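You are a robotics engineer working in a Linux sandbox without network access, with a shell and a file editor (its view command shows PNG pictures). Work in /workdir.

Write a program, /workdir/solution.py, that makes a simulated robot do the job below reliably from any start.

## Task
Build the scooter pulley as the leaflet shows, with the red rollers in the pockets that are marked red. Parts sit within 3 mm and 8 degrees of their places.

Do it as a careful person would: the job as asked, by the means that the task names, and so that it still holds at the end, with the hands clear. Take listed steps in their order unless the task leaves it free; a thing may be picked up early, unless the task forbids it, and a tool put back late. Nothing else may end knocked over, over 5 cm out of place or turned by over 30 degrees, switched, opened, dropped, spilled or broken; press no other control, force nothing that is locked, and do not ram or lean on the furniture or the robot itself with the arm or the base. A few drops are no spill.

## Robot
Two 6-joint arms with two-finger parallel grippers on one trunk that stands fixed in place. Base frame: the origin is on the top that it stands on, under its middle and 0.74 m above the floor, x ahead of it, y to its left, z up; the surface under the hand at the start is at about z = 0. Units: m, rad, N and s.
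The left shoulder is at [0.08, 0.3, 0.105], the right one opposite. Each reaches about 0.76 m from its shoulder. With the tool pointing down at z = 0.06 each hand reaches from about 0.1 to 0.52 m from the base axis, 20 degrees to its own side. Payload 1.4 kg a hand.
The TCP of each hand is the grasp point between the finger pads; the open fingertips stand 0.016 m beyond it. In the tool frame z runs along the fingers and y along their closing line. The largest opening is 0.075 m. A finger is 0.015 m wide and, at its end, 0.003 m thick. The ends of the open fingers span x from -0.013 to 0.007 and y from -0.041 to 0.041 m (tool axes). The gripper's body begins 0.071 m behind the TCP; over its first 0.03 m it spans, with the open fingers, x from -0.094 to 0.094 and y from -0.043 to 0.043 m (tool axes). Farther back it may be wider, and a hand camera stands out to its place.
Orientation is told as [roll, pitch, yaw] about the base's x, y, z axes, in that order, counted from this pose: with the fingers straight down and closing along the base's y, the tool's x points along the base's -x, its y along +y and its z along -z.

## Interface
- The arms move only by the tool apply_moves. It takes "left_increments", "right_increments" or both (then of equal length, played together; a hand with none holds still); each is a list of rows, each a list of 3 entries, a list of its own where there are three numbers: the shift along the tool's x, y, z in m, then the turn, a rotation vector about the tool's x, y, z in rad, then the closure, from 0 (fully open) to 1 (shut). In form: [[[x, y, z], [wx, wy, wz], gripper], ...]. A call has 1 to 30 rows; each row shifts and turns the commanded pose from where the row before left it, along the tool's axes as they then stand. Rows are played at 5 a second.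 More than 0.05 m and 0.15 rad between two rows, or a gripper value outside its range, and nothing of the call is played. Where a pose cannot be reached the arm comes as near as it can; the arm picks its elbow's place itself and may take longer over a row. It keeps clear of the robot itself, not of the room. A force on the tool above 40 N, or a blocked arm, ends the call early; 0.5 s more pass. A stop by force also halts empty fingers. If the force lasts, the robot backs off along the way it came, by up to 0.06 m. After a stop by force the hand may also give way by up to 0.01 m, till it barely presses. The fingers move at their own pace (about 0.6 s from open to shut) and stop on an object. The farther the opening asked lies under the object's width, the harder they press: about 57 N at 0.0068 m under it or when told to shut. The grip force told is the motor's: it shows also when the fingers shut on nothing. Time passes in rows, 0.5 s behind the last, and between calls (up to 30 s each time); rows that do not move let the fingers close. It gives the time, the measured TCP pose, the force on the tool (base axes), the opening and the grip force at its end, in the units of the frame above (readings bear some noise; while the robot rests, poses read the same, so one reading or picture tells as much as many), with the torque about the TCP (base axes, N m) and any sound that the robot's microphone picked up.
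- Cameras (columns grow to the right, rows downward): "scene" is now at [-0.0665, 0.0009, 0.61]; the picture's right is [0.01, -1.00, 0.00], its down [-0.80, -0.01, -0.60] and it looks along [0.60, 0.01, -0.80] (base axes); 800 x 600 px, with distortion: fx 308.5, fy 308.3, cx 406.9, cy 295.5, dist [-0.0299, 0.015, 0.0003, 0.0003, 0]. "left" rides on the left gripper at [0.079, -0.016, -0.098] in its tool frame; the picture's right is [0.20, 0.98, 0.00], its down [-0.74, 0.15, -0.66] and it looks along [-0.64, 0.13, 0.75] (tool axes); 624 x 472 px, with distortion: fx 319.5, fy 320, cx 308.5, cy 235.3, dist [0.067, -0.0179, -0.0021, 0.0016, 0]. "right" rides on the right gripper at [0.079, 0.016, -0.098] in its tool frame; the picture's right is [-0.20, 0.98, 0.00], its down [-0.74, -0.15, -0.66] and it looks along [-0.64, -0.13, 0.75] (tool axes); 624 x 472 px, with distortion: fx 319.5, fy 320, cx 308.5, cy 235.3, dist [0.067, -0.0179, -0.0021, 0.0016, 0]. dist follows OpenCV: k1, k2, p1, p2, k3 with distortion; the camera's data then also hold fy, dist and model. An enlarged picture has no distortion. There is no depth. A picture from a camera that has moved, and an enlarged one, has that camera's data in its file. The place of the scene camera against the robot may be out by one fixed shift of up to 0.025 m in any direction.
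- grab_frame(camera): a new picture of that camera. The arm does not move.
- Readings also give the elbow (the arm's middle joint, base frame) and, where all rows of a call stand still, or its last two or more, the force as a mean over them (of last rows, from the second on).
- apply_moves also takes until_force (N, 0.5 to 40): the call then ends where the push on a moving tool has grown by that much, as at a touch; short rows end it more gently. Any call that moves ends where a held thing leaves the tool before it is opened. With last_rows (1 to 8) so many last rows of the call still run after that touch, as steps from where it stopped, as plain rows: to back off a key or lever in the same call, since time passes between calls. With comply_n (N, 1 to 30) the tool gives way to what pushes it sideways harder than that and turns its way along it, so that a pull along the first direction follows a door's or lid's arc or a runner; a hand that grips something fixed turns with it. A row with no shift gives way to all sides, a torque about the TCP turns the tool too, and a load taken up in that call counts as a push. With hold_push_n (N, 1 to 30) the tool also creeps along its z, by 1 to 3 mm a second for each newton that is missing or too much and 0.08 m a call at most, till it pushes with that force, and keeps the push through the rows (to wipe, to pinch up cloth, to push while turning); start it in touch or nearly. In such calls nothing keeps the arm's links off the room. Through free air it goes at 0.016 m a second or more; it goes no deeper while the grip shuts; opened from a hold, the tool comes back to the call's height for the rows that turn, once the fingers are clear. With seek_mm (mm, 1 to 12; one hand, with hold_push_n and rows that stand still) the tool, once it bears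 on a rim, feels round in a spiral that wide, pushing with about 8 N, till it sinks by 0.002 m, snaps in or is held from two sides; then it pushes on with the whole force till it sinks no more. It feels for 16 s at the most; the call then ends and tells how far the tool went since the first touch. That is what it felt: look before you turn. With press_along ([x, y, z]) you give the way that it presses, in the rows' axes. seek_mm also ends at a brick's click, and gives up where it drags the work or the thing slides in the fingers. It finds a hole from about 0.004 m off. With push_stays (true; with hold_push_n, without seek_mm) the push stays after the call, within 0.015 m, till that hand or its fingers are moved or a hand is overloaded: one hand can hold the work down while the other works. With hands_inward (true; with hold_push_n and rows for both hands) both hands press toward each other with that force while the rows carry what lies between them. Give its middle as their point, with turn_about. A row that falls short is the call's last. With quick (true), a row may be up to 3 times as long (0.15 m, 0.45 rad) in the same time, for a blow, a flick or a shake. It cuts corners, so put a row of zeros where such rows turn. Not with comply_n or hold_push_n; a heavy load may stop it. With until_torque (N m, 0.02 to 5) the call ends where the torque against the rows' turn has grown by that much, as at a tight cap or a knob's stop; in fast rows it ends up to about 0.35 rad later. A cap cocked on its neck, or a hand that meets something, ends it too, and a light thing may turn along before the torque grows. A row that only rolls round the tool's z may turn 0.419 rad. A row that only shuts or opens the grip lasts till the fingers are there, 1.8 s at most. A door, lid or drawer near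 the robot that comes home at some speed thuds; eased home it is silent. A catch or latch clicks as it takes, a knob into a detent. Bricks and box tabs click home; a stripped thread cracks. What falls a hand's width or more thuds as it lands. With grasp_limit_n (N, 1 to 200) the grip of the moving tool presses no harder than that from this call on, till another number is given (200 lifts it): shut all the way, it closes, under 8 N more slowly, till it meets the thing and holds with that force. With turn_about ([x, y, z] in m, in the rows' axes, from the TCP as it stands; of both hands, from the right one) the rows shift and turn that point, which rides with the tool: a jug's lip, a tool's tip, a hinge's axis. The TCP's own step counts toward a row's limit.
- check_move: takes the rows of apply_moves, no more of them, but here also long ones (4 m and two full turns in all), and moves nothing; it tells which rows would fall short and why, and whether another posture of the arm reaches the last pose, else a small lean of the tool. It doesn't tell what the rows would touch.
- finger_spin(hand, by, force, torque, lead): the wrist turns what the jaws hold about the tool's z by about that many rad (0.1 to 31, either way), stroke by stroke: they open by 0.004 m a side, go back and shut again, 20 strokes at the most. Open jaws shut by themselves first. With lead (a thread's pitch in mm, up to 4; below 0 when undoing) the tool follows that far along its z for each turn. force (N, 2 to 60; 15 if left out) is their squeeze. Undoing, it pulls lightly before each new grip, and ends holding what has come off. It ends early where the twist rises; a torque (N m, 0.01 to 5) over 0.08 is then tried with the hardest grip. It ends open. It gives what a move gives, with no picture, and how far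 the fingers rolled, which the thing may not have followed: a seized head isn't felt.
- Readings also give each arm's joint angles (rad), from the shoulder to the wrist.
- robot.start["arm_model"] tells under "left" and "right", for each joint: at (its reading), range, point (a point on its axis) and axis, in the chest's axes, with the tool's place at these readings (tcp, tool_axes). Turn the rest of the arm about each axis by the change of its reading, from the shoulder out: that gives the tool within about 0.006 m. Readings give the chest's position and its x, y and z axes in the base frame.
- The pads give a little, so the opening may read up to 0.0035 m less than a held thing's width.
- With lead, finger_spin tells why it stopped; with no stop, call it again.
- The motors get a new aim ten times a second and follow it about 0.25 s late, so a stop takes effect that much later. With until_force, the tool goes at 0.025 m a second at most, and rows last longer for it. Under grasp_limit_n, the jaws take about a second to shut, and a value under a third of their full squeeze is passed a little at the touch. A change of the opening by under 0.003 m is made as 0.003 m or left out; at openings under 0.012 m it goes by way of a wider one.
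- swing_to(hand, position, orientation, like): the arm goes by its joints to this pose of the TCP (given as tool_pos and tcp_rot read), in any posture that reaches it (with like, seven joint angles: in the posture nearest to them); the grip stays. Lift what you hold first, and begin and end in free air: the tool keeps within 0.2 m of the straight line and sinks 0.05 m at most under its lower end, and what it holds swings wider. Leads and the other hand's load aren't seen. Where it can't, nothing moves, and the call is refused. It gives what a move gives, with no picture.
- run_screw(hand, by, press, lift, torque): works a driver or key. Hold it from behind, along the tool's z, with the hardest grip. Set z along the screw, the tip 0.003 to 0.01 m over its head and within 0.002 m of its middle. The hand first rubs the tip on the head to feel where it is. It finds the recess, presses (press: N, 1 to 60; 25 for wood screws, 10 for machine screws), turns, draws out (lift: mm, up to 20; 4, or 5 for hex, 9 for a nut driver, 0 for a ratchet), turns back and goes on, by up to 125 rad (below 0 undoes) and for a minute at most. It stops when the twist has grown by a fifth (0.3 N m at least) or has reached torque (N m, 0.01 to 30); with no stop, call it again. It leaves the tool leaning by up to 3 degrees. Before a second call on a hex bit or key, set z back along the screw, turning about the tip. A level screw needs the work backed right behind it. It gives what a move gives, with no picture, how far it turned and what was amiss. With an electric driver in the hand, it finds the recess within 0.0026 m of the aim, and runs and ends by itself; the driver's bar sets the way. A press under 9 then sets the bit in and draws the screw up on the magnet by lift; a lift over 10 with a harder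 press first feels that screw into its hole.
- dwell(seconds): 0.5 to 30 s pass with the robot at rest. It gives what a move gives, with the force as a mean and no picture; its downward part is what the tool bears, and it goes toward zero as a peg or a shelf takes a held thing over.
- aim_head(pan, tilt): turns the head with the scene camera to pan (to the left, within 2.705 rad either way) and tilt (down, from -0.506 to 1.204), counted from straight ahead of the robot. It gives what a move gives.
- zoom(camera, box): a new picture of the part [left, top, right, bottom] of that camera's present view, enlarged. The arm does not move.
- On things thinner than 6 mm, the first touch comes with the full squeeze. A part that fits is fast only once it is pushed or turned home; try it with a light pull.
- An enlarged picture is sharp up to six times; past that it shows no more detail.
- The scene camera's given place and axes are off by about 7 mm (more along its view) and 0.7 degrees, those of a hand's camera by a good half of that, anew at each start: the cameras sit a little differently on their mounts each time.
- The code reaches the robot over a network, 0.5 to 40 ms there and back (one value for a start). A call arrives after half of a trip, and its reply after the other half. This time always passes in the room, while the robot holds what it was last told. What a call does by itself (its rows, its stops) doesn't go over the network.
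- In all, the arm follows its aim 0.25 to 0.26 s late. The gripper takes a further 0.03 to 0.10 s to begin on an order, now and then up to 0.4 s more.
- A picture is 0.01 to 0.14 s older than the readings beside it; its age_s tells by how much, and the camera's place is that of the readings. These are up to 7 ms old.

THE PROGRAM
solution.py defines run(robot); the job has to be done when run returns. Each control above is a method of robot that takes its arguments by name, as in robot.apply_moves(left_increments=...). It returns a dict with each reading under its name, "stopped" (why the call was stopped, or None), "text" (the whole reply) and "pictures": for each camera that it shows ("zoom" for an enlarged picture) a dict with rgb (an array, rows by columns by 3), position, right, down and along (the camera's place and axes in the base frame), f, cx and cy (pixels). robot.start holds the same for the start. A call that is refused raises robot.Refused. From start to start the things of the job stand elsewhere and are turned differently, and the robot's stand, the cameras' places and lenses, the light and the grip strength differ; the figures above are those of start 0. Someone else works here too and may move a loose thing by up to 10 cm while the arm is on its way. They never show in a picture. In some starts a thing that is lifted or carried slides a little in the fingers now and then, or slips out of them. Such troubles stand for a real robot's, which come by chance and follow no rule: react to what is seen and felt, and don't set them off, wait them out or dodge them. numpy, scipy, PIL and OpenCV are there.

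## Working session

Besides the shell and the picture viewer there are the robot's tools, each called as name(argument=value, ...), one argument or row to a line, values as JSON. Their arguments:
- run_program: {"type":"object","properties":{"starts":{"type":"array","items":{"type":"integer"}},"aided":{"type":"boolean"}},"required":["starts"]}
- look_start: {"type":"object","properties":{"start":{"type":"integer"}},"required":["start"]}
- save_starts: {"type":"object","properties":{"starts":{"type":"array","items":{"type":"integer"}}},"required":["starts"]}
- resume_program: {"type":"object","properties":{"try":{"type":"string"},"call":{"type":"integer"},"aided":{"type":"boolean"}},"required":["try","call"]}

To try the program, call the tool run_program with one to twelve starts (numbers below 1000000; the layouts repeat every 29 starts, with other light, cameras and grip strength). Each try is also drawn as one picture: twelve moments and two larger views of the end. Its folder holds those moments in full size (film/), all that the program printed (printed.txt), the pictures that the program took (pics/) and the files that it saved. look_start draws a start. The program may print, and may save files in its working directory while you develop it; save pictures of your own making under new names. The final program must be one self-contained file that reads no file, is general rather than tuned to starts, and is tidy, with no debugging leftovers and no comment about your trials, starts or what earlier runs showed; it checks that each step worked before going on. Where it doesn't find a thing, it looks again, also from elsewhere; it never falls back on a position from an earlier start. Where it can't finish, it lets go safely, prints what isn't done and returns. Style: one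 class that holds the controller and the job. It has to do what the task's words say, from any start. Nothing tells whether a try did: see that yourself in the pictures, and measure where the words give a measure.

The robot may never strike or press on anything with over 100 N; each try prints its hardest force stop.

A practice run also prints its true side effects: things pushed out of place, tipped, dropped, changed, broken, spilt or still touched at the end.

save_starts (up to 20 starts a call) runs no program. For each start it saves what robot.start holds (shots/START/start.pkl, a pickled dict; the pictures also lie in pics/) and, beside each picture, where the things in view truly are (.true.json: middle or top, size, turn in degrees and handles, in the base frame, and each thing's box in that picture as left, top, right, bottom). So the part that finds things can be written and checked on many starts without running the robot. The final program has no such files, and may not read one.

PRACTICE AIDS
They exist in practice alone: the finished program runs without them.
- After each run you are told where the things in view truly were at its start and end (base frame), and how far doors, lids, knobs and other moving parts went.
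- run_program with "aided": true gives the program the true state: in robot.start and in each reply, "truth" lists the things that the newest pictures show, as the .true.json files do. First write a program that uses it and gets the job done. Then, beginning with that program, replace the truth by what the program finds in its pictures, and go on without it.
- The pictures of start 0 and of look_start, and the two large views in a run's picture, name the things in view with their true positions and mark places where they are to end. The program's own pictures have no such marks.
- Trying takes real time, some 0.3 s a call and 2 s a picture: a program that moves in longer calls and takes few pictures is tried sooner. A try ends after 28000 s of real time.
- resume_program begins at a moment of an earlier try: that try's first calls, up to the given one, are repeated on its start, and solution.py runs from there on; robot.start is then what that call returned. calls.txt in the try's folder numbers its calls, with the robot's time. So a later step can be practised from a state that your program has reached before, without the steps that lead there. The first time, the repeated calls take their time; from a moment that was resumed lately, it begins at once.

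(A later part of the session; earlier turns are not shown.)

```bash
cd /workdir; sed -n 1,330p src/60_class.py
```

```text
# ---------------------------------------------------------------- the controller and the job

class PulleyBuilder:
    def __init__(self, robot):
        self.robot = robot
        self.setbacks = (RuntimeError, robot.Refused)
        self.state = robot.start
        self.scene = view_of(robot.start["pictures"]["scene"])
        self.arms = [self.new_arm(name) for name in SIDE]
        self.random = np.random.default_rng(0)
        self.sheave = self.board = self.leaflet = self.outset = self.working = self.lost_at = None
        self.sheave_shape = sheave_shape()
        self.open_seats = []
        self.built = []
        self.lying = []

    def new_arm(self, name):
        view, tool = view_of(self.state["pictures"][name]), told_pose(self.state, name)
        return Record(name=name, view=view, eye=inv(tool) @ view.told, command=tool, closure=0.0, held=None,
                      errors=np.zeros(len(ERROR_SPREADS)), calibrated=False, adrift=False,
                      bias=np.zeros(6), lag=np.array([0.0045, 0.013, 0.007, 0.0055, 0.007, 0.005]))

    # ------------------------------------------------------------ moving

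    def angles(self, arm):
        return told_angles(self.state, arm.name)

    def tool(self, arm):
        return tool_at(arm, self.angles(arm))

    def gap(self, arm):
        return self.state[arm.name + "_finger_gap"]

    def other(self, arm):
        return self.arms[arm is self.arms[0]]

    def play(self, arm, aims):
        """Commands rows of joint angles."""
        aims = np.clip(aims, LOWEST + 0.006, HIGHEST - 0.006)
        for first in range(0, len(aims), 30):
            rows = []
            for T in forward(arm.name, aims[first:first + 30]):
                step, arm.command = between(arm.command, T), T
                rows.append([step[:3].tolist(), step[3:].tolist(), arm.closure])
            self.state = self.robot.apply_moves(**{arm.name + "_increments": rows})
            if self.state["stopped"] or "out of reach" in self.state["text"]:
                arm.command, arm.bias, arm.adrift = forward(arm.name, self.angles(arm)), np.zeros(6), True
                raise RuntimeError(f"a move ended early: {self.state['stopped'] or 'out of reach'}")

    def settle(self, arm):
        """Rows add up small errors; a swing on the spot ties the robot's command to the one kept here."""
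        angles = np.clip(self.angles(arm), LOWEST + 0.01, HIGHEST - 0.01)
        T = forward(arm.name, angles)
        turn = Rotation.from_matrix(T[:3, :3] @ TOOL[:3, :3].T).as_euler("xyz")
        try:
            self.state = self.robot.swing_to(hand=arm.name, position=T[:3, 3].tolist(), orientation=turn.tolist(),
                                             like=as_told(angles, arm.name))
        except self.robot.Refused:
            if not arm.adrift:
                return
        arm.command, arm.bias, arm.adrift = T, np.zeros(6), False

    def aim(self, arm):
        return inverse(arm.name, arm.command)[0]

    def move(self, arm, legs, learn=0.0):
        """Moves through legs of (angles, stride, via). Each joint is aimed past its goal by what friction holds back.

        learn is the share of the miss at the end that is made up for in the moves to come.
        """
        at, aims = self.angles(arm), []
        for goal, stride, via in legs:
            way = goal - (at if via is None else curve(at, via, goal, np.array([[0.8]]))[0])
            heading = np.sign(way) * (np.abs(way) > arm.lag / 3)
            aims += aims[-1:]
            aims += list(paced(arm.name, aims[-1] if aims else self.aim(arm), goal + arm.bias + arm.lag * heading, stride, via))
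            at = goal
        self.play(arm, aims)
        arm.bias += learn * np.clip(at - self.angles(arm), -0.03, 0.03)

    def set_gap(self, arm, gap):
        arm.closure = float(np.clip(1 - gap / 0.075, 0, 1))

    def grip(self, arm, gap):
        self.set_gap(arm, gap)
        self.play(arm, [self.aim(arm)] * 2)

    def pillars(self, without):
        things = [part_pillars(part.kind, part.T) for part in self.lying if part is not without]
        things += [part_pillars(part.kind, self.sheave @ part.T) - [0, 0, 0, 0.005 * (part.kind.shape is RED.shape)]
                   for part in self.built]
        return np.concatenate(things + [carried(self.sheave, SHEAVE_PILLARS), carried(self.board, BOARD_PILLARS)])

    def bumps(self):
        return np.r_[self.pillars(None), carried(self.board, HOLDERS)]

    def clearance(self, arm, angles, gap, without=None, load=None):
        """How far the arm stays from everything but the part named; load: balls that the hand carries.

        The other arm doesn't count while it is the one at work: it is parked before this one moves.
        """
        links, hand = arm_balls(arm, angles, gap)
        if load is not None:
            hand = np.concatenate([hand, carried(tool_at(arm, angles), load)], -2)
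        whole, other = np.concatenate([links, hand], -2), self.other(arm)
        foot = pose(None, arm.errors[18:])
        stands = carried(foot, [[0, 0, 0.05, 0.055], [0.06, 0.3, 0.13, 0.055], [0.06, -0.3, 0.13, 0.055]])
        ground = BOARD_TOP * (self.board is None or on_board(self.board, hand[..., :3], hand[..., 3:] + 0.002))
        apart = [(hand[..., 2] - hand[..., 3] - ground).min(-1),
                 off_pillars(hand, stands),
                 off_pillars(whole, carried(foot, [[-0.01, 0, 0.7, 0.05]])),
                 off_balls(hand, links[..., :8, :])]
        if other is not self.working:
            apart += [off_balls(whole, np.concatenate(arm_balls(other, self.angles(other), self.gap(other)))) - 0.02]
        if self.leaflet is not None:
            apart += [off_pillars(hand, self.pillars(without)), off_leaflet(whole, self.leaflet)]
        return np.min(apart, 0)

    def at_cruise(self, arm, angles):
        """The angles as far up toward the cruising height as the arm goes freely."""
        climb = CRUISE - tool_at(arm, angles)[2, 3]
        options = np.array([lifted(arm.name, angles, share * max(climb, 0), tilt)
                            for share in (1, 0.6, 0.3, 0) for tilt in (2, 0, 4)])
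        free = np.minimum(self.clearance(arm, options, self.gap(arm)), 0.01)
        return options[np.argmax(free - (inverse(arm.name, forward(arm.name, options))[1] < 0.015))]

    def way_between(self, arm, start, end):
        """Angles to pass through, so that the arm keeps clear and the hand stays near the straight line."""
        gap = max(self.gap(arm), 0.075 * (1 - arm.closure))
        load = arm.held and load_balls(arm.held.kind, arm.held.T)
        shares = np.linspace(0, 1, 21)[:, None]
        ends = forward(arm.name, np.array([start, end]))[:, :3, 3]
        straight = ends[0] + shares * (ends[1] - ends[0])
        via, spread = (start + end) / 2, 0.05 + 0.2 * min(np.abs(end - start).max(), 1.5)
        for attempt in range(12):
            vias = via + spread * 0.8 ** attempt * np.r_[np.zeros((1, 6)), self.random.normal(size=(30, 6))]
            angles = curve(start, vias, end, shares)
            T = forward(arm.name, angles)
            free = self.clearance(arm, angles, gap, load=load)
            outside = np.maximum(LOWEST + 0.02 - angles, angles - HIGHEST + 0.02).max(-1)
            outside = np.maximum(outside, 0.02 - inverse(arm.name, T)[1]).clip(0)
            stray = np.linalg.norm(T[..., :3, 3] - straight, axis=-1).max(-1)
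            cost = (3000 * (0.025 - free).clip(0) ** 2 + 30 * outside).sum(-1) + 4 * stray
            cost += 0.3 * np.linalg.norm(vias - (start + end) / 2, axis=-1)
            best = np.argmin(cost)
            via = vias[best]
            clear = free[best].min() > min(0.012, free[best, [0, -1]].min() - 0.002) and not outside[best, 1:-1].any()
            if clear and (attempt > 2 or stray[best] < 0.02):
                return via
        if free[best].min() < min(0.002, free[best, 0] - 0.001):
            raise RuntimeError("there is no clear way for the arm")
        return via

    def rise(self, arm):
        self.move(arm, [(self.at_cruise(arm, self.angles(arm)), 0.02, None)])
        self.settle(arm)

    def travel(self, arm, goal):
        """Up, across and down to the goal's angles."""
        if arm.adrift:
            self.rise(arm)
        start, end = self.at_cruise(arm, self.angles(arm)), self.at_cruise(arm, goal)
        via = self.way_between(arm, start, end)
        self.move(arm, [(start, 0.02, None), (end, 0.03 if arm.held else 0.045, via)])
        self.settle(arm)
        if np.abs(goal - end).max() > 1e-4:
            self.move(arm, [(goal, 0.012, None)])

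    def skim(self, arm, route, goal):
        """Angles that take the held part along a route as low as the arm clears everything; None where it can't."""
        load, balls = arm.held.T[:3, 3], load_balls(arm.held.kind, arm.held.T)
        lengths = np.linalg.norm(np.diff(route, axis=0), axis=1)
        count = int(lengths.sum() / 0.008) + 10
        route, run = resampled(route, lengths, count), np.linspace(0, lengths.sum(), count)
        postures = self.angles(arm) + np.r_[[[0]], eased(count - 1)] * (goal - self.angles(arm))
        heights = np.arange(0.02, 0.15, 0.004)
        angles, room = bearing_load(arm, postures, load, np.stack([np.insert(route, 2, height, 1) for height in heights]))
        free = np.array([self.clearance(arm, level, self.gap(arm), load=balls) for level in angles]) > SKIM
        free &= off_pillars(carried(tool_at(arm, angles), balls), carried(self.board, HOLDERS)) > SKIM / 3
        lowest = heights[np.argmax(free, 0)]
        apart = (np.abs(run - run[:, None]) - 0.008).clip(0)
        angles, room = bearing_load(arm, postures, load, np.c_[route, (lowest - 1.5 * apart).max(1)])
        if room.min() > 0.005 and self.clearance(arm, angles, self.gap(arm), load=balls).min() > SKIM / 2:
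            return angles
        return None

    def carry(self, arm, goal):
        """Brings the held part to the goal's angles slowly and low, so that little happens if it slips out."""
        if arm.adrift:
            self.settle(arm)
        ends = np.array([(tool_at(arm, angles) @ arm.held.T)[:2, 3] for angles in (self.angles(arm), goal)])
        for route in open_route(self.board, self.bumps(), *ends, arm.held.kind.size), ends:
            way = self.skim(arm, route, goal)
            if way is not None:
                self.follow(arm, np.r_[[self.angles(arm)], way, [goal]])
                self.settle(arm)
                return
        self.travel(arm, goal)

    def follow(self, arm, way):
        """Moves along a line of angles at a slow and even pace."""
        T = forward(arm.name, way)
        rows = np.maximum(np.linalg.norm(np.diff(T[:, :3, 3], axis=0), axis=1) / 0.009, turn_between(T[1:], T[:-1]) / 0.09)
        way = resampled(way, rows, int(rows.sum()) + 3)
        self.play(arm, (way + arm.bias + arm.lag * np.tanh(np.gradient(way, axis=0) / 0.002))[1:])

    def land(self, arm, goal, near=0.0012, hop=0.013):
        """Comes down on the goal's angles from a little above, till the readings agree."""
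        for _ in range(4):
            self.move(arm, [(run_up(arm.name, goal, hop), 0.01, None), (goal, 0.006, None)], learn=0.4)
            miss = (self.tool(arm) - tool_at(arm, goal))[:3, 3]
            if np.linalg.norm(miss * [1, 1, 0.4]) < near:
                break

    def park(self, arm):
        """Folds the arm where it neither hides the board from the scene camera nor is near it."""
        now = self.angles(arm)
        options = np.array([[turn, shoulder, elbow, -shoulder - elbow - 0.35, 0, 0] for turn in np.arange(-2, 2.1, 0.2)
                            for shoulder, elbow in ((-0.6, 0.6), (-0.3, 0.5), (-0.05, 0.45))])
        cost = 0.02 * np.abs(options - now).sum(1) + 100 * (0.04 - self.clearance(arm, options, self.gap(arm))).clip(0)
        if self.board is not None:
            balls = np.concatenate(arm_balls(arm, options, self.gap(arm)), -2)
            spots = board_spots(self.board, 0.03)
            cost += 10 * in_shade(self.scene.camera[:3, 3], spots, balls).mean(1)
            cost -= 2 * np.linalg.norm(balls[..., None, :2] - spots[:, :2], axis=-1).min(-1).mean(-1) - options[:, 1]
        goal = options[np.argmin(cost)]
        if np.abs(goal - now).max() > 0.1:
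            self.travel(arm, goal)
        if arm is self.working:
            self.working = None

    def park_both(self):
        for arm in sorted(self.arms, key=lambda arm: arm is not self.working):
            self.park(arm)

    # ------------------------------------------------------------ looking

    def zoom(self, camera, wide, points):
        """An enlarged picture that holds the points (camera's axes)."""
        pixels = np.clip(project(wide, points), 0, wide.size)
        low, high = pixels.min(0), pixels.max(0)
        half = wide.size / 2 * np.clip(((high - low) / wide.size).max(), 1 / 6, 0.9)
        middle = np.clip((low + high) / 2, half, wide.size - half)
        box = [int(edge) for edge in np.r_[middle - half, middle + half]]
        return view_of(self.robot.zoom(camera=camera, box=box)["pictures"]["zoom"])

    def scene_look(self, points):
        view = self.zoom("scene", self.scene, apply(inv(self.scene.camera), points))
        view.camera = self.scene.camera
        return view

    def overview(self):
        """The scene camera's whole picture, with the balls of the arms that stand in it."""
        view = view_of(self.robot.grab_frame(camera="scene")["pictures"]["scene"])
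        view.camera, view.arms = self.scene.camera, self.both_arms()
        return view

    def both_arms(self):
        return np.concatenate([balls for arm in self.arms for balls in arm_balls(arm, self.angles(arm), self.gap(arm))])

    def hand_look(self, arm, points):
        camera = self.tool(arm) @ arm.eye
        view = self.zoom(arm.name, arm.view, apply(inv(camera), points))
        view.camera, view.screens = camera, apply(inv(arm.eye), fingers_shape(self.gap(arm)).faces)
        return view

    def find_sheave(self):
        """Finds the sheave, its marks, the board and the leaflet with the scene camera."""
        for place in grey_discs(self.scene, BOARD_TOP + 0.02, 5):
            view = self.scene_look(ball_round(place, 0.07))
            guesses = [pose(rz(yaw), place - 0.02 * UP) for yaw in np.radians(range(0, 120, 5))]
            fits = best_fit(view, self.sheave_shape, guesses, 0.02, keep=4, height=0.03, shift=0.03, tilt=0.02)
            fit = max(fits, key=lambda f: f.share)
            marked = marked_pockets(view, fit.seen)
            if fit.share < 0.45 or len(marked) != RED.count:
                continue
            drop = (BOARD_TOP - fit.T[2, 3]) * UP
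            self.scene.camera = shifted(self.scene.camera, drop)
            self.sheave = pose(rz(yaw_of(fit.T)), fit.T[:3, 3] + drop)
            self.sheave_shape, self.open_seats = sheave_shape(marked), seats_of(marked)
            self.board = levelled(find_board(self.scene, self.sheave).T, BOARD_TOP)
            self.leaflet = levelled(find_leaflet(self.scene, self.board).T, 0)
            return True
        return False

    def find_work(self):
        """Looks for the sheave as things stand, then with the arms folded, then with the head turned."""
        pan, tilt = self.state["head pan, tilt"]
        turns = [0, 0.4, -0.4]
        while not self.find_sheave():
            if not turns:
                raise RuntimeError("no sheave with three red marks is to be seen")
            self.park_both()
            self.state = self.robot.aim_head(pan=pan + turns.pop(0), tilt=tilt)
            self.scene = view_of(self.robot.grab_frame(camera="scene")["pictures"]["scene"])

    def missing(self, kind):
        return sum(s.kind is kind for s in self.open_seats) - sum(part.kind is kind for part in self.lying)

    def known(self, view, kind, pixel):
        """Whether a line of sight leads to something that is on the map already."""
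        things = [(self.sheave @ part.T, part.kind) for part in self.built if part.kind is kind]
        things += [(part.T, part.kind) for part in self.lying]
        balls = [np.r_[T[:3, 3], 0.7 * max(other.size, kind.size)] for T, other in things]
        if kind is RED:
            balls += [np.r_[mark, 0.006] for mark in apply(self.sheave, arc(0.05, 0.023, count=6))]
        if kind.colour is None:
            balls.append(np.r_[apply(self.sheave, 0.02 * UP), 0.052])
        balls = carried(inv(view.camera), np.reshape(balls, (-1, 4)))
        return (np.linalg.norm(np.cross(balls[:, :3], unit(rays(view, pixel))), axis=1) < balls[:, 3]).any()

    def levels_under(self, view, kind, pixel):
        """The heights of what may bear a part that is seen at this pixel: the pulley, the board or the table."""
        def place(level):
            return onto_level(view, view.camera, pixel, level + 0.008)[0]

        tops = [0.031] if self.plate() else [0.043, 0.028] if kind is PLATE else [0.0225, 0.017, 0.01]
        levels = [BOARD_TOP + top for top in tops if self.on_sheave(place(BOARD_TOP + top))]
        if not (levels and self.on_sheave(place(BOARD_TOP))):
            levels.insert(0, BOARD_TOP * on_board(self.board, place(BOARD_TOP)))
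        return levels

    def identify(self, view, kind, pixel, askew=True):
        """The best fit of a part at this pixel, whatever bears it; lying any way, or else only as it should."""
        fits = []
        for level in self.levels_under(view, kind, pixel):
            fit = spot(view, kind, pixel, kind.rests if askew else kind.rests[:1], level)
            fits.append(tumbled(view, kind, fit, pixel, level) if askew else fit)
            if self.on_sheave(fits[-1].T[:3, 3]) and not (kind.colour or view.changes):
                fits[-1].quality -= FLATTERY
```

```bash
cd /workdir; sed -n 331,600p src/60_class.py
```

```text
        return favourite(fits, 1)

    def on_sheave(self, point):
        return np.linalg.norm(point[:2] - self.sheave[:2, 3]) < 0.05

    def plate(self):
        return next((part for part in self.built if part.kind is PLATE), None)

    def solids(self, parts):
        """The faces of parts, in the sheave's frame."""
        return [shape(apply(part.T, part.kind.shape.faces)) for part in parts]

    def screened(self, view):
        """The view, told of the pulley and of the leaflet that stand in its way."""
        faces = np.r_[apply(self.sheave, joined(self.sheave_shape, *self.solids(self.built)).faces),
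                      apply(self.leaflet, fan(LEAFLET.lines[:, 0]).faces)]
        return Record(**{**vars(view), "screens": np.r_[view.screens, apply(inv(view.camera), faces)]})

    def gather(self, views, kind, margin=0.0):
        """Adds the parts of a kind that pictures show to the map; a boss only if it stands, as any block looks like one that lies."""
        found = []
        for view in map(self.screened, views if self.missing(kind) else []):
            pixels = [pixel for pixel in candidates(view, kind, self.board, margin) if not self.known(view, kind, pixel)]
            found += [(self.identify(view, kind, pixel, kind is not BOSS), view) for pixel in pixels[:kind.count + 4]]
        for fit, view in sorted(found, key=lambda pair: -pair[0].quality):
            new = not self.known(view, kind, project(view, fit.seen[:3, 3]))
            if new and fit.quality > kind.enough and self.missing(kind) > 0:
                self.lying.append(Record(kind=kind, T=fit.T, quality=fit.quality))

    def survey(self):
        """Maps the parts on the board with the scene camera; those on the pulley or behind an arm stay on the map."""
        self.park_both()
        self.lying = [part for part in self.lying if self.on_sheave(part.T[:3, 3])
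                      or in_shade(self.scene.camera[:3, 3], part.T[None, :3, 3], self.both_arms())[0]]
        views = [self.scene_look(apply(self.board, [[x + dx, y, 0.01] for dx in (-0.13, 0.13) for y in (-0.15, 0.15)]))
                 for x in (-0.24, 0, 0.24)]
        for kind in (PLATE, RED, YELLOW, SHOE, BOSS):
            self.gather(views, kind)

    def search(self, kind):
        """Looks for parts that aren't on the map: on the board and round it, then with the hands' cameras.

        While one of the kind is at hand, the hands look only at the pulley, where a stray part would be in the way.
        """
        if self.working:
            self.survey()
        if self.missing(kind) and not kind.colour:
            self.trace(kind)
        for cell in board_spots(self.board, 0.3, ASTRAY) if kind.colour else []:
            if self.missing(kind) and inside(self.scene, project(self.scene, apply(inv(self.scene.camera), cell))):
                self.gather([self.scene_look(cell + arc(0.2, 0, count=8))], kind, ASTRAY)
        cells, arms = board_spots(self.board, 0.12, ASTRAY / 2), self.both_arms()
        unseen = np.mean([in_shade(self.scene.camera[:3, 3], cells + shift, arms) for shift in arc(0.05, 0, count=6)], 0)
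        far = np.linalg.norm(cells - (self.sheave[:3, 3] if self.lost_at is None else self.lost_at), axis=1)
        for k, cell in enumerate([apply(self.sheave, 0.02 * UP), *cells[np.argsort(far - 0.3 * unseen)]]):
            if not self.missing(kind) or k and self.at_hand(kind):
                return
            arm = self.visit(cell)
            if arm:
                self.gather([self.hand_look(arm, cell + arc(0.13, 0, count=8))], kind, ASTRAY)
        if not self.at_hand(kind):
            raise RuntimeError(f"no {kind.name} is to be seen")

    def trace(self, kind):
        """Looks for a grey part, which no colour gives away, wherever the scene has changed since the job began."""
        now, fits = self.overview(), []
        now.mask = changed_pixels(self.outset, now)
        places = patches(now, kind.size, 50)
        shaded = in_shade(now.camera[:3, 3], places, np.r_[now.arms, self.outset.arms])
        for place in places[on_board(self.board, places, ASTRAY) & ~shaded][:4]:
            view = self.screened(self.scene_look(ball_round(place, kind.size + 0.03)))
            view.changes = now
            fits.append(self.identify(view, kind, project(view, apply(inv(view.camera), place))))
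        if fits and favourite(fits, 1).quality > 0.9 * kind.enough:
            self.lying.append(Record(kind=kind, T=favourite(fits, 1).T, quality=favourite(fits, 1).quality))

    def stations(self, arm, middle, roll, tilt=0.1, lean=0.0, back=0.2):
        """Angles, the least tilted first, from which the hand's camera sees a point and the arm keeps clear."""
        options = []
        for more in np.arange(0, 0.8, 0.1):
            R = rz(bearing_of(arm.name, middle)) @ ry(-tilt - more) @ rx(lean) @ upright(roll)
            T = pose(R, middle - R @ (arm.eye[:3, 3] + back * unit(np.array([-0.42, 0.1 * SIDE[arm.name], 0.9]))))
            options.append(shifted(T, max(0, back - 0.09 - T[2, 3]) * UP))
        angles, room = angles_for(arm, np.array(options))
        return angles[(room > 0.05) & (self.clearance(arm, angles, 0.075) > 0.015)]

    def visit(self, middle):
        """Brings a hand's camera to where it sees a point; gives the arm, if one gets there."""
        for arm in sorted(self.arms, key=lambda arm: (arm is not self.working, not arm.calibrated)):
            options = np.concatenate([self.stations(arm, middle, roll)[:1] for roll in np.arange(-1.5, 1.6, 0.5)])
            if len(options):
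                self.engage(arm)
                self.set_gap(arm, 0.075)
                self.travel(arm, min(options, key=lambda angles: np.abs(angles - self.angles(arm)).sum()))
                return arm
        return None

    def calibrate(self, arm):
        """Learns where the camera sits by the fingers and how the joints are off, from sights of the sheave."""
        self.set_gap(arm, 0.075)
        if self.other(arm).calibrated:
            arm.errors[18:] = self.other(arm).errors[18:]
        middle, sights = apply(self.sheave, 0.02 * UP), []
        whole = joined(self.sheave_shape, *self.solids(self.built))
        for stance in ((0, 0.1, 0, 0.215), (1.1, 0, 0.2, 0.19), (1.7, 0.35, -0.1, 0.19),
                       (-0.3, 0.4, 0, 0.19), (-1.1, 0, -0.2, 0.19), (-1.7, 0.35, 0.1, 0.19)):
            for angles in self.stations(arm, middle, *stance)[:1]:
                self.travel(arm, angles)
                view = self.hand_look(arm, np.r_[ball_round(middle, 0.065 if sights else 0.09), self.fingertips(arm)])
                if not sights:
                    self.find_fingers(arm, view)
                fit = best_slide(view, whole, self.sheave, 0.02 if sights else 0.06)
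                if fit.share > 0.45:
                    sights.append((self.angles(arm), fit.seen))
                    arm.errors = calibrated(arm, sights, levelled(self.sheave, BOARD_TOP))
        if len(sights) < 3:
            raise RuntimeError("the hand's camera does not find the sheave")
        arm.calibrated = True

    def fingertips(self, arm):
        half = self.gap(arm) / 2 + 0.012
        return apply(self.tool(arm), [[-0.01, y, z] for y in (-half, half) for z in (-0.015, 0.02)])

    def find_fingers(self, arm, view):
        fingers = fingers_shape(self.gap(arm))
        seen, _ = slide_search(view, fingers, inv(arm.eye), 0.012)
        fit = fit_pose(view, fingers, seen, loose(0.005, 0.005), spreads=(0.002, 0.0012, 0.0007, 0.0004, 0.00025))
        if fit.share > 0.4:
            arm.eye = inv(fit.T)
            view.camera, view.screens = self.tool(arm) @ arm.eye, apply(fit.T, fingers.faces)

    # ------------------------------------------------------------ planning

    def pose_costs(self, arm, T, gap, heights, without=None):
        """How awkward tool poses are, together with the way up from them; infinite where they can't be used."""
        flat = T.reshape(-1, 4, 4)
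        cost = np.full(len(flat), np.inf)
        angles, room = angles_for(arm, flat)
        open_to = np.nonzero((room > 0.025) & (flat[:, 2, 2] < -0.33))[0]
        if len(open_to):
            above = np.array([lifted(arm.name, angles[open_to], height, tilt) for height, tilt in heights])
            room = np.minimum(room[open_to], inverse(arm.name, forward(arm.name, above))[1].min(0))
            free = self.clearance(arm, above, gap, without).min(0)
            cost[open_to] = np.where((room > 0.025) & (free > -0.001), 1.5 * (slant(arm, flat[open_to]) - 0.45) ** 2
                                     + 2 * (1 - room / 0.12).clip(0) + 3 * (1 - free / 0.004).clip(0), np.inf)
        return cost.reshape(T.shape[:-2])

    def pick_costs(self, arm, part, T, gap):
        """How awkward it is to take a part at tool poses T; more so where something hides it from the camera."""
        eyes, middle = (T @ arm.eye)[..., None, :3, 3] + HOVER * UP, part.T[:3, 3]
        line = np.insert(middle + np.linspace(0.15, 0.9, 12)[:, None] * (eyes - middle), 3, 0, -1)
        blind = off_pillars(line, self.pillars(part)) < 0
        return self.pose_costs(arm, T, gap, ((0, 0), (0.012, 2), (HOVER, 2)), part) + self.detour(arm, T) + 10 * blind

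    def place_poses(self, kind, seats, grasps, height):
        """Tool poses by grasp, seat and turn of the part."""
        targets = np.array([shifted(self.sheave @ s.T, height(s) * UP) for s in seats])
        return targets[:, None] @ kind.alike @ grasps[:, None, None]

    def place_costs(self, arm, kind, seats, grasps, width):
        T = self.place_poses(kind, seats, grasps, lambda s: s.release + 0.002)
        rise = max(seats[0].entry - seats[0].release, 0.015 * (kind is PLATE))
        cost = self.pose_costs(arm, T, width + 0.005, ((0, 0), (rise + 0.004, 0), (rise + 0.02, 2)))
        return cost + (kind is SHOE) * 250 * (slant(arm, T) - 0.9).clip(0) ** 2

    def detour(self, arm, T):
        """A cost for how far tool poses are turned from the present one."""
        return turn_between(T, self.tool(arm)) * 0.1 + turn_between(T, self.tool(arm)).clip(0, 0.4)

    def direct_plans(self, arm, parts):
        """For each part, the least awkward way to take it straight to a seat; what no relay could spare isn't counted."""
        kind = parts[0].kind
        grasps, width = grasps_of(kind)
        placing = {one.name: self.place_costs(one, kind, self.seats_for(kind), grasps, width).min((1, 2)) for one in self.arms}
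        least = min(100, *[placing[one.name].min() + NEW_ARM_COST * (not one.calibrated) for one in self.arms])
        for part in parts:
            T = part.T @ kind.alike @ grasps[:, None]
            cost = self.pick_costs(arm, part, T, width + SPARE_GAP["fit"]) + placing[arm.name][:, None] - least
            yield cheapest(arm, part, T, cost, width, "fit")

    def relay_plans(self, arm, parts):
        """Ways to pick a part up, so as to set it down where and how it can be taken to a seat."""
        for part in parts:
            for T, width in carrying_grasps(part):
                cost = self.pick_costs(arm, part, T, width + SPARE_GAP["relay"]) + righting_costs(part.kind, inv(part.T) @ T)
                yield cheapest(arm, part, T, cost + RELAY_COST, width, "relay")

    def far_plans(self, arm, parts):
        """Ways to bring in a part that lies beyond the reach of level fingers."""
        for part in parts:
            if part.kind is PLATE:
                gap = 0.003 + SPARE_GAP["scoop"]
                for T, lead in scooping_grasps(part):
                    cost = self.pick_costs(arm, part, T, gap) + self.pick_costs(arm, part, T @ lead, gap)
                    yield cheapest(arm, part, T, cost, 0.003, "scoop", lead)
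            else:
                for T, width, cost in stretching_grasps(part, bearing_of(arm.name, part.T[:3, 3])):
                    cost += self.pick_costs(arm, part, T, width + SPARE_GAP["stretch"])
                    yield cheapest(arm, part, T, cost, width, "stretch")

    def freeing_plans(self, arm, parts):
        """Ways to get a small part out of a tight place: as deep, and across as narrow a side, as can be."""
        for part in parts:
            for T, width in pinching_grasps(part) if part.kind is not PLATE else []:
                above = T[:, 2] @ np.r_[FINGERTIP, 1] - part.T[2, 3]
                cost = self.pick_costs(arm, part, T, width + SPARE_GAP["free"]) + 1000 * above + 400 * width
                yield cheapest(arm, part, T, cost, width, "free")

    def plans(self, arms, parts):
        """Ways to pick up these parts; the clumsier ones are worked out only where the others won't do."""
        plans = []
        for ways in (self.direct_plans, self.relay_plans, self.far_plans, self.freeing_plans):
            plans += [plan for arm in arms for plan in ways(arm, parts)]
            if min(plan.cost for plan in plans) < (RELAY_COST if ways == self.direct_plans else np.inf):
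                break
        return plans

    def plan(self, arms, parts):
        """The best way to pick up one of these parts."""
        best = min(self.plans(arms, parts), key=lambda plan: plan.cost)
        if best.cost == np.inf:
            raise RuntimeError(f"the {parts[0].kind.name} is out of reach")
        return best

    def release_pose(self, arm):
        """Where and how to let the held part go on the board, so that it is best picked up again."""
        held, kind, count = arm.held, arm.held.kind, 4000
        spots = board_spots(self.board, 0.015)
        spots = spots[(beside_pillars(spots, self.bumps()) > kind.size + 0.02) & on_board(self.board, spots, -kind.size - 0.02)]
        yaws, pitches = self.random.uniform([0, -0.8], [2 * np.pi, 0.7], (count, 2)).T
        R = (axis_turns(2, yaws) @ (held.low_hand if held.low_hand is not None else TOOL @ axis_turns(1, pitches)) @ held.T)[:, :3, :3]
        spots, (lies, cost) = self.random.choice(spots, count), settling(kind, R)
        poses = standing(kind, R, spots)
        cost += 3 * np.linalg.norm(spots - self.sheave[:3, 3], axis=1) + 2 * ~on_board(self.board, spots, -0.05)
        usable = np.argsort(cost + 100 * (angles_for(arm, poses @ inv(held.T))[1] < 0.05))[:400]
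        cost = cost[usable] + self.pose_costs(arm, poses[usable] @ inv(held.T), held.width + 0.006, ((0.001, 0), (HOVER, 2)))
        parts = [Record(kind=kind, T=standing(kind, lies[[k]], spots[[k]])[0], release=poses[k], cost=paid)
                 for paid, k in sorted(zip(cost, usable))[:30] if paid < np.inf]
        if not parts:
            return held.source
        return min(self.plans(self.arms, parts), key=lambda plan: min(plan.cost, 50) + 0.5 * plan.part.cost).part.release

    def seats_for(self, kind):
        return [place for place in self.open_seats if place.kind is kind]
```

```bash
cd /workdir; cat src/70_job.py
```

```text
    # ------------------------------------------------------------ picking

    def sight(self, arm, part):
        """Looks at a lying part with the hand's camera and corrects its pose."""
        kind = part.kind
        view = self.screened(self.hand_look(arm, ball_round(part.T[:3, 3], kind.size + 0.016)))
        guesses = [pose(rz(yaw) @ part.T[:3, :3], part.T[:3, 3]) for yaw in (0, -0.15, 0.15)]
        fit = favourite([rate(view, kind, *best_fit(view, kind.shape, [T], 0.014, height=0.003)) for T in guesses], 1.03)
        fit = favourite([fit, self.identify(view, kind, project(view, fit.seen[:3, 3]))])
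        if fit.quality < kind.enough:
            self.forget(part)
            raise RuntimeError(f"the {kind.name} is no longer where it was seen")
        part.T = fit.T

    def forget(self, part):
        self.lying = [other for other in self.lying if other is not part]
        self.lost_at = part.T[:3, 3]

    def pick(self, plan):
        arm, part, kind = plan.arm, plan.part, plan.part.kind
        for _ in range(4):
            self.set_gap(arm, plan.width + max(SPARE_GAP["fit"], SPARE_GAP[plan.purpose]))
            expected = part.T @ plan.grasp @ plan.lead
            self.travel(arm, lifted(arm.name, angles_for(arm, expected)[0], HOVER))
            self.sight(arm, part)
            plan = self.plan([arm], [part])
            if (np.abs(between(expected, part.T @ plan.grasp @ plan.lead)) < np.repeat([0.012, 0.3], 3)).all():
                break
        else:
            raise RuntimeError(f"the pose of the {kind.name} is unclear")
        goal, turn, narrowest = part.T @ plan.grasp, plan.grasp[:3, :3].T, plan.width
        self.set_gap(arm, plan.width + SPARE_GAP[plan.purpose])
        self.land(arm, angles_for(arm, goal @ plan.lead)[0])
        if plan.purpose not in ("fit", "relay"):
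            self.move(arm, [(angles_for(arm, shifted(goal, -0.002 * UP))[0], 0.004, None)])
            turn = squared_up(kind, turn)
        if plan.purpose == "free":
            usual = grasps_of(kind)[0]
            turn, narrowest = usual[len(usual) // 2, :3, :3].T, min(width for _, width in kind.spans) / 1000
        self.grip(arm, 0)
        self.forget(part)
        taken = pose(turn, (inv(self.tool(arm)) @ part.T)[:3, 3] * [1, 0, 1])
        arm.held = Record(kind=kind, T=taken, taken=taken, width=self.gap(arm) + 0.001, source=part.T, plan=plan,
                          fits=plan.purpose == "fit", low_hand=goal if plan.purpose in ("stretch", "scoop") else None)
        if not max(narrowest - 0.004, 0.001) < self.gap(arm) < plan.width + 0.002:
            self.let_go(arm)
            raise RuntimeError(f"the fingers did not get the {kind.name}")

    def holds(self, arm):
        return self.gap(arm) > min(0.009, arm.held.plan.width - 0.002)

    def check_grip(self, arm):
        held = arm.held
        if not self.holds(arm):
            raise RuntimeError(f"the fingers have lost the {held.kind.name}")
        if held.fits and abs(self.gap(arm) - held.width) > 0.003:
            held.fits = False
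            raise RuntimeError(f"the {held.kind.name} has turned in the fingers")

    def fetch(self, kind):
        """Picks up a part of this kind; gives the arm that holds it."""
        if self.missing(kind):
            self.search(kind)
        parts = self.at_hand(kind)
        try:
            arm = self.plan(self.arms, parts).arm
        except RuntimeError:
            arm = self.visit(parts[0].T[:3, 3])
            if arm:
                self.sight(arm, parts[0])
            arm = self.plan(self.arms, parts).arm
        self.engage(arm)
        self.pick(self.plan([arm], parts))
        return arm

    def at_hand(self, kind):
        """The parts of a kind to choose from; those that lie on the pulley have to go first."""
        parts = [part for part in self.lying if part.kind is kind]
        return [part for part in parts if self.on_sheave(part.T[:3, 3])] or parts

    def engage(self, arm):
        if self.working is self.other(arm):
            self.park(self.working)
        self.working = arm
        if not arm.calibrated:
            self.calibrate(arm)

    # ------------------------------------------------------------ measuring at the sheave

    def see_load(self, arm, view):
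        """Measures the held part, which may have slid or turned in the plane between the fingers.

        A shoe is a little nearer than it looks, as its edges are rounded.
        """
        held, flat = arm.held, pose(rx(np.pi / 2))
        view = Record(**{**vars(view), "camera": flat @ arm.eye})
        T, spreads = flat @ held.taken, dict(shift=0.0015, height=0.0004, tilt=0.012, yaw=0.04)
        guesses = [pose(rz(turn) @ T[:3, :3], T[:3, 3]) for turn in np.arange(-0.45, 0.46, 0.075)]
        fits = [fit_in_room(view, held.kind.shape, T, level_prior(T, **spreads))]
        fits += best_fit(view, held.kind.shape, [T] if held.kind.shape is RED.shape else guesses, 0.009, **spreads)
        kept, slid = fits[0], favourite([rate(view, held.kind, fit) for fit in fits])
        if slid is not kept and slid.quality > held.kind.enough:
            held.taken, kept = inv(flat) @ slid.T, slid
        nearer = 0.0015 * (held.kind is SHOE) * unit(arm.eye[:3, 3] * [1, 0, 1])
        held.T = shifted(inv(flat) @ kept.T, nearer)
        return kept

    def see_sheave(self, view, covers=()):
        """Corrects the poses of the sheave and of the plate on it; the parts built in and the covers hide some of them."""
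        whole = joined(self.sheave_shape, *self.solids([*self.built, *covers]))
        level = levelled(self.sheave, BOARD_TOP)
        fit, = best_fit(view, whole, [level], 0.007, tilt=0.01, yaw=0.05)
        if fit.share < 0.55:
            fit = max(fit, best_slide(view, whole, level, 0.02), key=lambda f: f.share)
        if fit.share < 0.4:
            raise RuntimeError("the sheave is no longer where it was seen")
        self.sheave, plate = fit.T, self.plate()
        others = [part for part in self.built if part is not plate]
        view.screens = np.r_[view.screens, apply(fit.seen, joined(self.sheave_shape, *self.solids(others)).faces)]
        if plate:
            covered = joined(PLATE.shape, *[moved(inv(plate.T), solid) for solid in self.solids(covers)])
            guesses = [self.sheave @ levelled(plate.T, PLATE_HEIGHT) @ pose(rz(yaw)) for yaw in (0, -0.035, 0.035)]
            fits = [fit_in_room(view, covered, T, level_prior(T, 0.002, 0.0003, 0.01, 0.03), 0.0008) for T in guesses]
            best = favourite([rate(view, PLATE, fit) for fit in fits], 1.02)
            plate.T = inv(self.sheave) @ best.T
            view.screens = np.r_[view.screens, apply(best.seen, PLATE.shape.faces)]
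        return fit

    def look_in_hand(self, arm):
        """Measures the held part and the sheave in one picture."""
        self.check_grip(arm)
        held = arm.held
        load = ball_round(apply(self.tool(arm), held.T[:3, 3]), held.kind.size + 0.005)
        view = self.hand_look(arm, np.r_[apply(self.sheave, arc(0.054, 0.024, count=12)), load])
        seen = self.see_load(arm, self.screened(view)).seen
        view.screens = np.r_[view.screens, apply(seen, held.kind.shape.faces)]
        self.see_sheave(view)

    def inspect(self, arm, place, lost=False):
        """The pose, in the sheave's frame, of the part that was let go or lost at this seat."""
        kind = place.kind
        view = self.hand_look(arm, apply(self.sheave, np.r_[arc(0.056, 0.02, count=12), arc(0.053, 0.048, count=12)]))
        self.see_sheave(view, [Record(kind=kind, T=place.home)])
        home = self.sheave @ place.home
        spreads = dict(shift=place.play[0], height=place.play[1], tilt=0.003 if kind is BOSS else 0.03, yaw=0.05)
        guesses = [shifted(home, height * UP) for height in np.arange(0, place.entry - place.home[2, 3] + 0.002, 0.002)]
        fits = [fit_in_room(view, kind.shape, home, level_prior(home, **spreads))]
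        fit = favourite([rate(view, kind, fit) for fit in fits + best_fit(view, kind.shape, guesses, 0.005, **spreads)])
        if fit.quality - FLATTERY * (lost and not kind.colour) < 0.9 * kind.enough:
            raise RuntimeError(f"the {kind.name} is not at its seat")
        return inv(self.sheave) @ fit.T

    # ------------------------------------------------------------ placing

    def choose_seat(self, arm):
        """The seat for the held part, and the part's pose over it in the sheave's frame."""
        kind = arm.held.kind
        seats = self.seats_for(kind)
        cost = self.place_costs(arm, kind, seats, inv(arm.held.T)[None], arm.held.width)[0]
        cost += self.detour(arm, self.place_poses(kind, seats, inv(arm.held.T)[None], lambda s: s.entry))[0] * (100 if self.on_posts(arm) else 0.3)
        j, k = np.unravel_index(np.argmin(cost), cost.shape)
        return (seats[j], seats[j].T @ kind.alike[k]) if arm.held.fits and cost[j, k] < np.inf else (None, None)

    def on_posts(self, arm):
        """Whether the hand holds the plate down between the posts."""
        x, y, z = self.carried_pose(arm)[:3, 3]
        return arm.held.kind is PLATE and np.hypot(x, y) < 0.008 and z < 0.04

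    def over(self, arm, place, target, at):
        """The angles that hold the part at a point given in the seat's axes."""
        T = self.sheave @ shifted(target, place.axes[:3, :3] @ at)
        angles, room = angles_for(arm, T @ inv(arm.held.T))
        if room < 0:
            raise RuntimeError(f"the {arm.held.kind.name} can't be brought to its seat as it is held")
        return angles

    def carried_pose(self, arm):
        """The held part's pose in the sheave's frame."""
        return inv(self.sheave) @ self.tool(arm) @ arm.held.T

    def lower(self, arm, place, target):
        """Sinks the part into its seat, with a few newtons at most; whether it went in."""
        if place.kind is SHOE:
            return self.slide_down(arm, place, target)
        for beyond in (0, 0.003, 0.006):
            self.move(arm, [(self.over(arm, place, target, (place.release - beyond) * UP), 0.005, None)])
            self.look_in_hand(arm)
            if self.carried_pose(arm)[2, 3] < place.caught:
                return True
        return False

    def slide_down(self, arm, place, target):
        """Sinks a shoe with its back leaning on the post.

        It also leans toward the plate's notch, more so each time that its foot comes to bear on the plate:
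        that turns the post to the notch. A plate that lies too far out is drawn back with the foot.
        """
        def go(*points):
            self.move(arm, [(self.over(arm, place, target, at), 0.004, None) for at in points])

        go(0.0465 * UP)
        notch = notch_offset(self.plate().T, place)[1]
        side = notch + np.clip(0.8 * notch, -0.001, 0.001)
        for attempt in range(6):
            lean = 0.006 + 0.0004 * attempt
            go([lean, side, 0.0435])
            for beyond in (0.001, 0.004, 0.007):
                go([lean, side, place.release - beyond])
                self.look_in_hand(arm)
                _, aside, height = off_seat(place, target, self.carried_pose(arm))[:3]
                outward, notch, risen = notch_offset(self.plate().T, place)
                caught = height - min(risen, 0) < place.caught
                if caught or height > 0.047:
                    return caught
                if self.plate().T[:3, 2] @ place.axes[:3, 0] > 0.018:
                    break
            back = [0.0005 if outward > 0.0005 else lean, side]
            side += (1 + attempt / 4) * np.clip(1.2 * (notch - aside), -0.0009, 0.0009)
            go([*back, 0.037 - beyond], [*back, 0.0435], [0.002, side, 0.0435])
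        return False

    def insert(self, arm, place, target):
        """Lines the held part up just over its seat till the picture agrees, and sinks it in; whether that worked."""
        plate, entry, pushes = place.kind is PLATE, place.entry * UP, 0
        if not self.on_posts(arm):
            self.carry(arm, raised(arm.name, self.over(arm, place, target, entry), 0.027 if plate else 0.014))
        self.look_in_hand(arm)
        if plate and not self.on_posts(arm):
            self.land(arm, raised(arm.name, self.over(arm, place, target, entry), 0.019), hop=0.008)
        for attempt in range(14):
            self.land(arm, self.over(arm, place, target, entry), 0.0004 + 0.7 * place.slack[1], 0.007 if plate else 0.013)
            self.look_in_hand(arm)
            miss = off_seat(place, target, shifted(self.carried_pose(arm), -entry))
            if (np.abs(miss) < place.slack * (1 + attempt / 10)).all():
                if plate or self.lower(arm, place, target):
                    return True
                pushes += 1
            if pushes == (2 if place.kind is SHOE else 5):
                break
        return self.on_posts(arm)

    def let_go(self, arm):
        """Takes the strain off the arm, so that the hand stays put, opens a little and draws back."""
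        plan, arm.held = arm.held.plan, None
        self.move(arm, [(self.angles(arm), 0.01, None)])
        self.grip(arm, self.gap(arm) + {"scoop": SPARE_GAP["scoop"], "stretch": 0.012}.get(plan.purpose, 0.006))
        if plan.purpose == "scoop":
            self.move(arm, [(angles_for(arm, self.tool(arm) @ plan.lead)[0], 0.008, None)])
        self.move(arm, [(raised(arm.name, self.angles(arm), HOVER), 0.012, None)])

    def confirm(self, arm, place, lost=False):
        """Counts the part as built in where it sits in its seat; else it is to be picked up again."""
        self.grip(arm, 0.07)
        part = Record(kind=place.kind, T=self.inspect(arm, place, lost), seat=place)
        self.open_seats = [s for s in self.open_seats if s is not place]
        self.built.append(part)
        if not seated(place, part.T):
            self.reopen(part)
        plate = self.plate()
        if part is plate and not all(notch_fits(plate.T, s) for s in self.seats_for(SHOE)):
            self.reopen(plate)

    def reopen(self, part):
        self.built = [other for other in self.built if other is not part]
        self.open_seats.append(part.seat)
        self.lying.append(Record(kind=part.kind, T=self.sheave @ part.T))

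    def set_down(self, arm):
        """Puts the held part on the board."""
        held, T = arm.held, self.release_pose(arm)
        self.carry(arm, raised(arm.name, angles_for(arm, T @ inv(held.T))[0], 0.012))
        self.check_grip(arm)
        goal = T @ inv(held.T)
        self.see_load(arm, self.hand_look(arm, ball_round(apply(self.tool(arm), held.T[:3, 3]), held.kind.size + 0.015)))
        goal = shifted(goal, (T - goal @ held.T)[:3, 3] - 0.001 * UP)
        self.move(arm, [(angles_for(arm, goal)[0], 0.006, None)])
        middle = np.r_[apply(self.tool(arm), held.T[:3, 3])[:2], T[2, 3]]
        self.lying.append(Record(kind=held.kind, T=pose(settling(held.kind, T[None, :3, :3])[0][0], middle)))
        self.let_go(arm)

    # ------------------------------------------------------------ the job

    def advance(self):
        """Fits the next part. One that doesn't go in is set down; if it is a shoe, the plate is lined up anew."""
        kind = next(kind for kind in KINDS if self.seats_for(kind))
        arm = next((arm for arm in self.arms if arm.held), None) or self.fetch(kind)
        place, target = self.choose_seat(arm)
        if place is None:
            self.set_down(arm)
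        elif self.insert(arm, place, target):
            self.let_go(arm)
            self.confirm(arm, place)
        else:
            print(f"Setback: the {place.kind.name} does not go into its seat")
            self.set_down(arm)
            if place.kind is SHOE:
                self.reopen(self.plate())

    def review(self):
        """Looks the finished pulley over; a shoe that has ridden up is to be fitted again."""
        arm = self.visit(apply(self.sheave, 0.02 * UP))
        if not arm:
            raise RuntimeError("no hand's camera gets to see the pulley")
        for part in [part for part in self.built if part.kind is SHOE]:
            part.T = self.inspect(arm, part.seat)
            if not seated(part.seat, part.T):
                self.reopen(part)

    def recover(self):
        """Takes stock after a setback. A part that was lost over a seat may have fallen into it."""
        for arm in self.arms:
            if arm.held and not self.holds(arm):
                seats, at = self.seats_for(arm.held.kind), self.carried_pose(arm)[:3, 3]
                self.lost_at = apply(self.sheave, np.minimum(at, [1, 1, 0.036]))
                self.let_go(arm)
                for place in seats:
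                    if np.linalg.norm(at[:2] - place.T[:2, 3]) < 0.01:
                        self.confirm(arm, place, lost=True)
        if not any(arm.held for arm in self.arms):
            self.survey()

    def assemble(self):
        """Fits part after part; gives up after some tries in a row that bring no headway."""
        trouble, most, tries = None, 0, 0
        while self.open_seats or trouble:
            if tries == 7:
                raise RuntimeError(trouble or "a part does not stay in its seat")
            try:
                if trouble:
                    self.recover()
                trouble = None
                if self.open_seats:
                    self.advance()
                if not self.open_seats:
                    self.review()
            except self.setbacks as setback:
                trouble = setback
                print("Setback:", setback)
            most, tries = (len(self.built), 0) if len(self.built) > most else (most, tries + 1)

    def withdraw(self):
        """Sets down what is still held, and folds the arms."""
        for _ in range(3):
            try:
                for arm in self.arms:
                    if arm.held and self.holds(arm):
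                        self.set_down(arm)
                self.park_both()
                return
            except self.setbacks as setback:
                print("Setback:", setback)

    def build(self):
        try:
            self.find_work()
            self.survey()
            self.outset = self.overview()
            self.assemble()
            print("The pulley is built.")
        except self.setbacks as trouble:
            print("Stopped:", trouble)
            left = [place.kind for place in self.open_seats] if self.built else KINDS
            print("Not done:", ", ".join(kind.name for kind in left) or "the last check")
        self.withdraw()


def run(robot):
    PulleyBuilder(robot).build()
```

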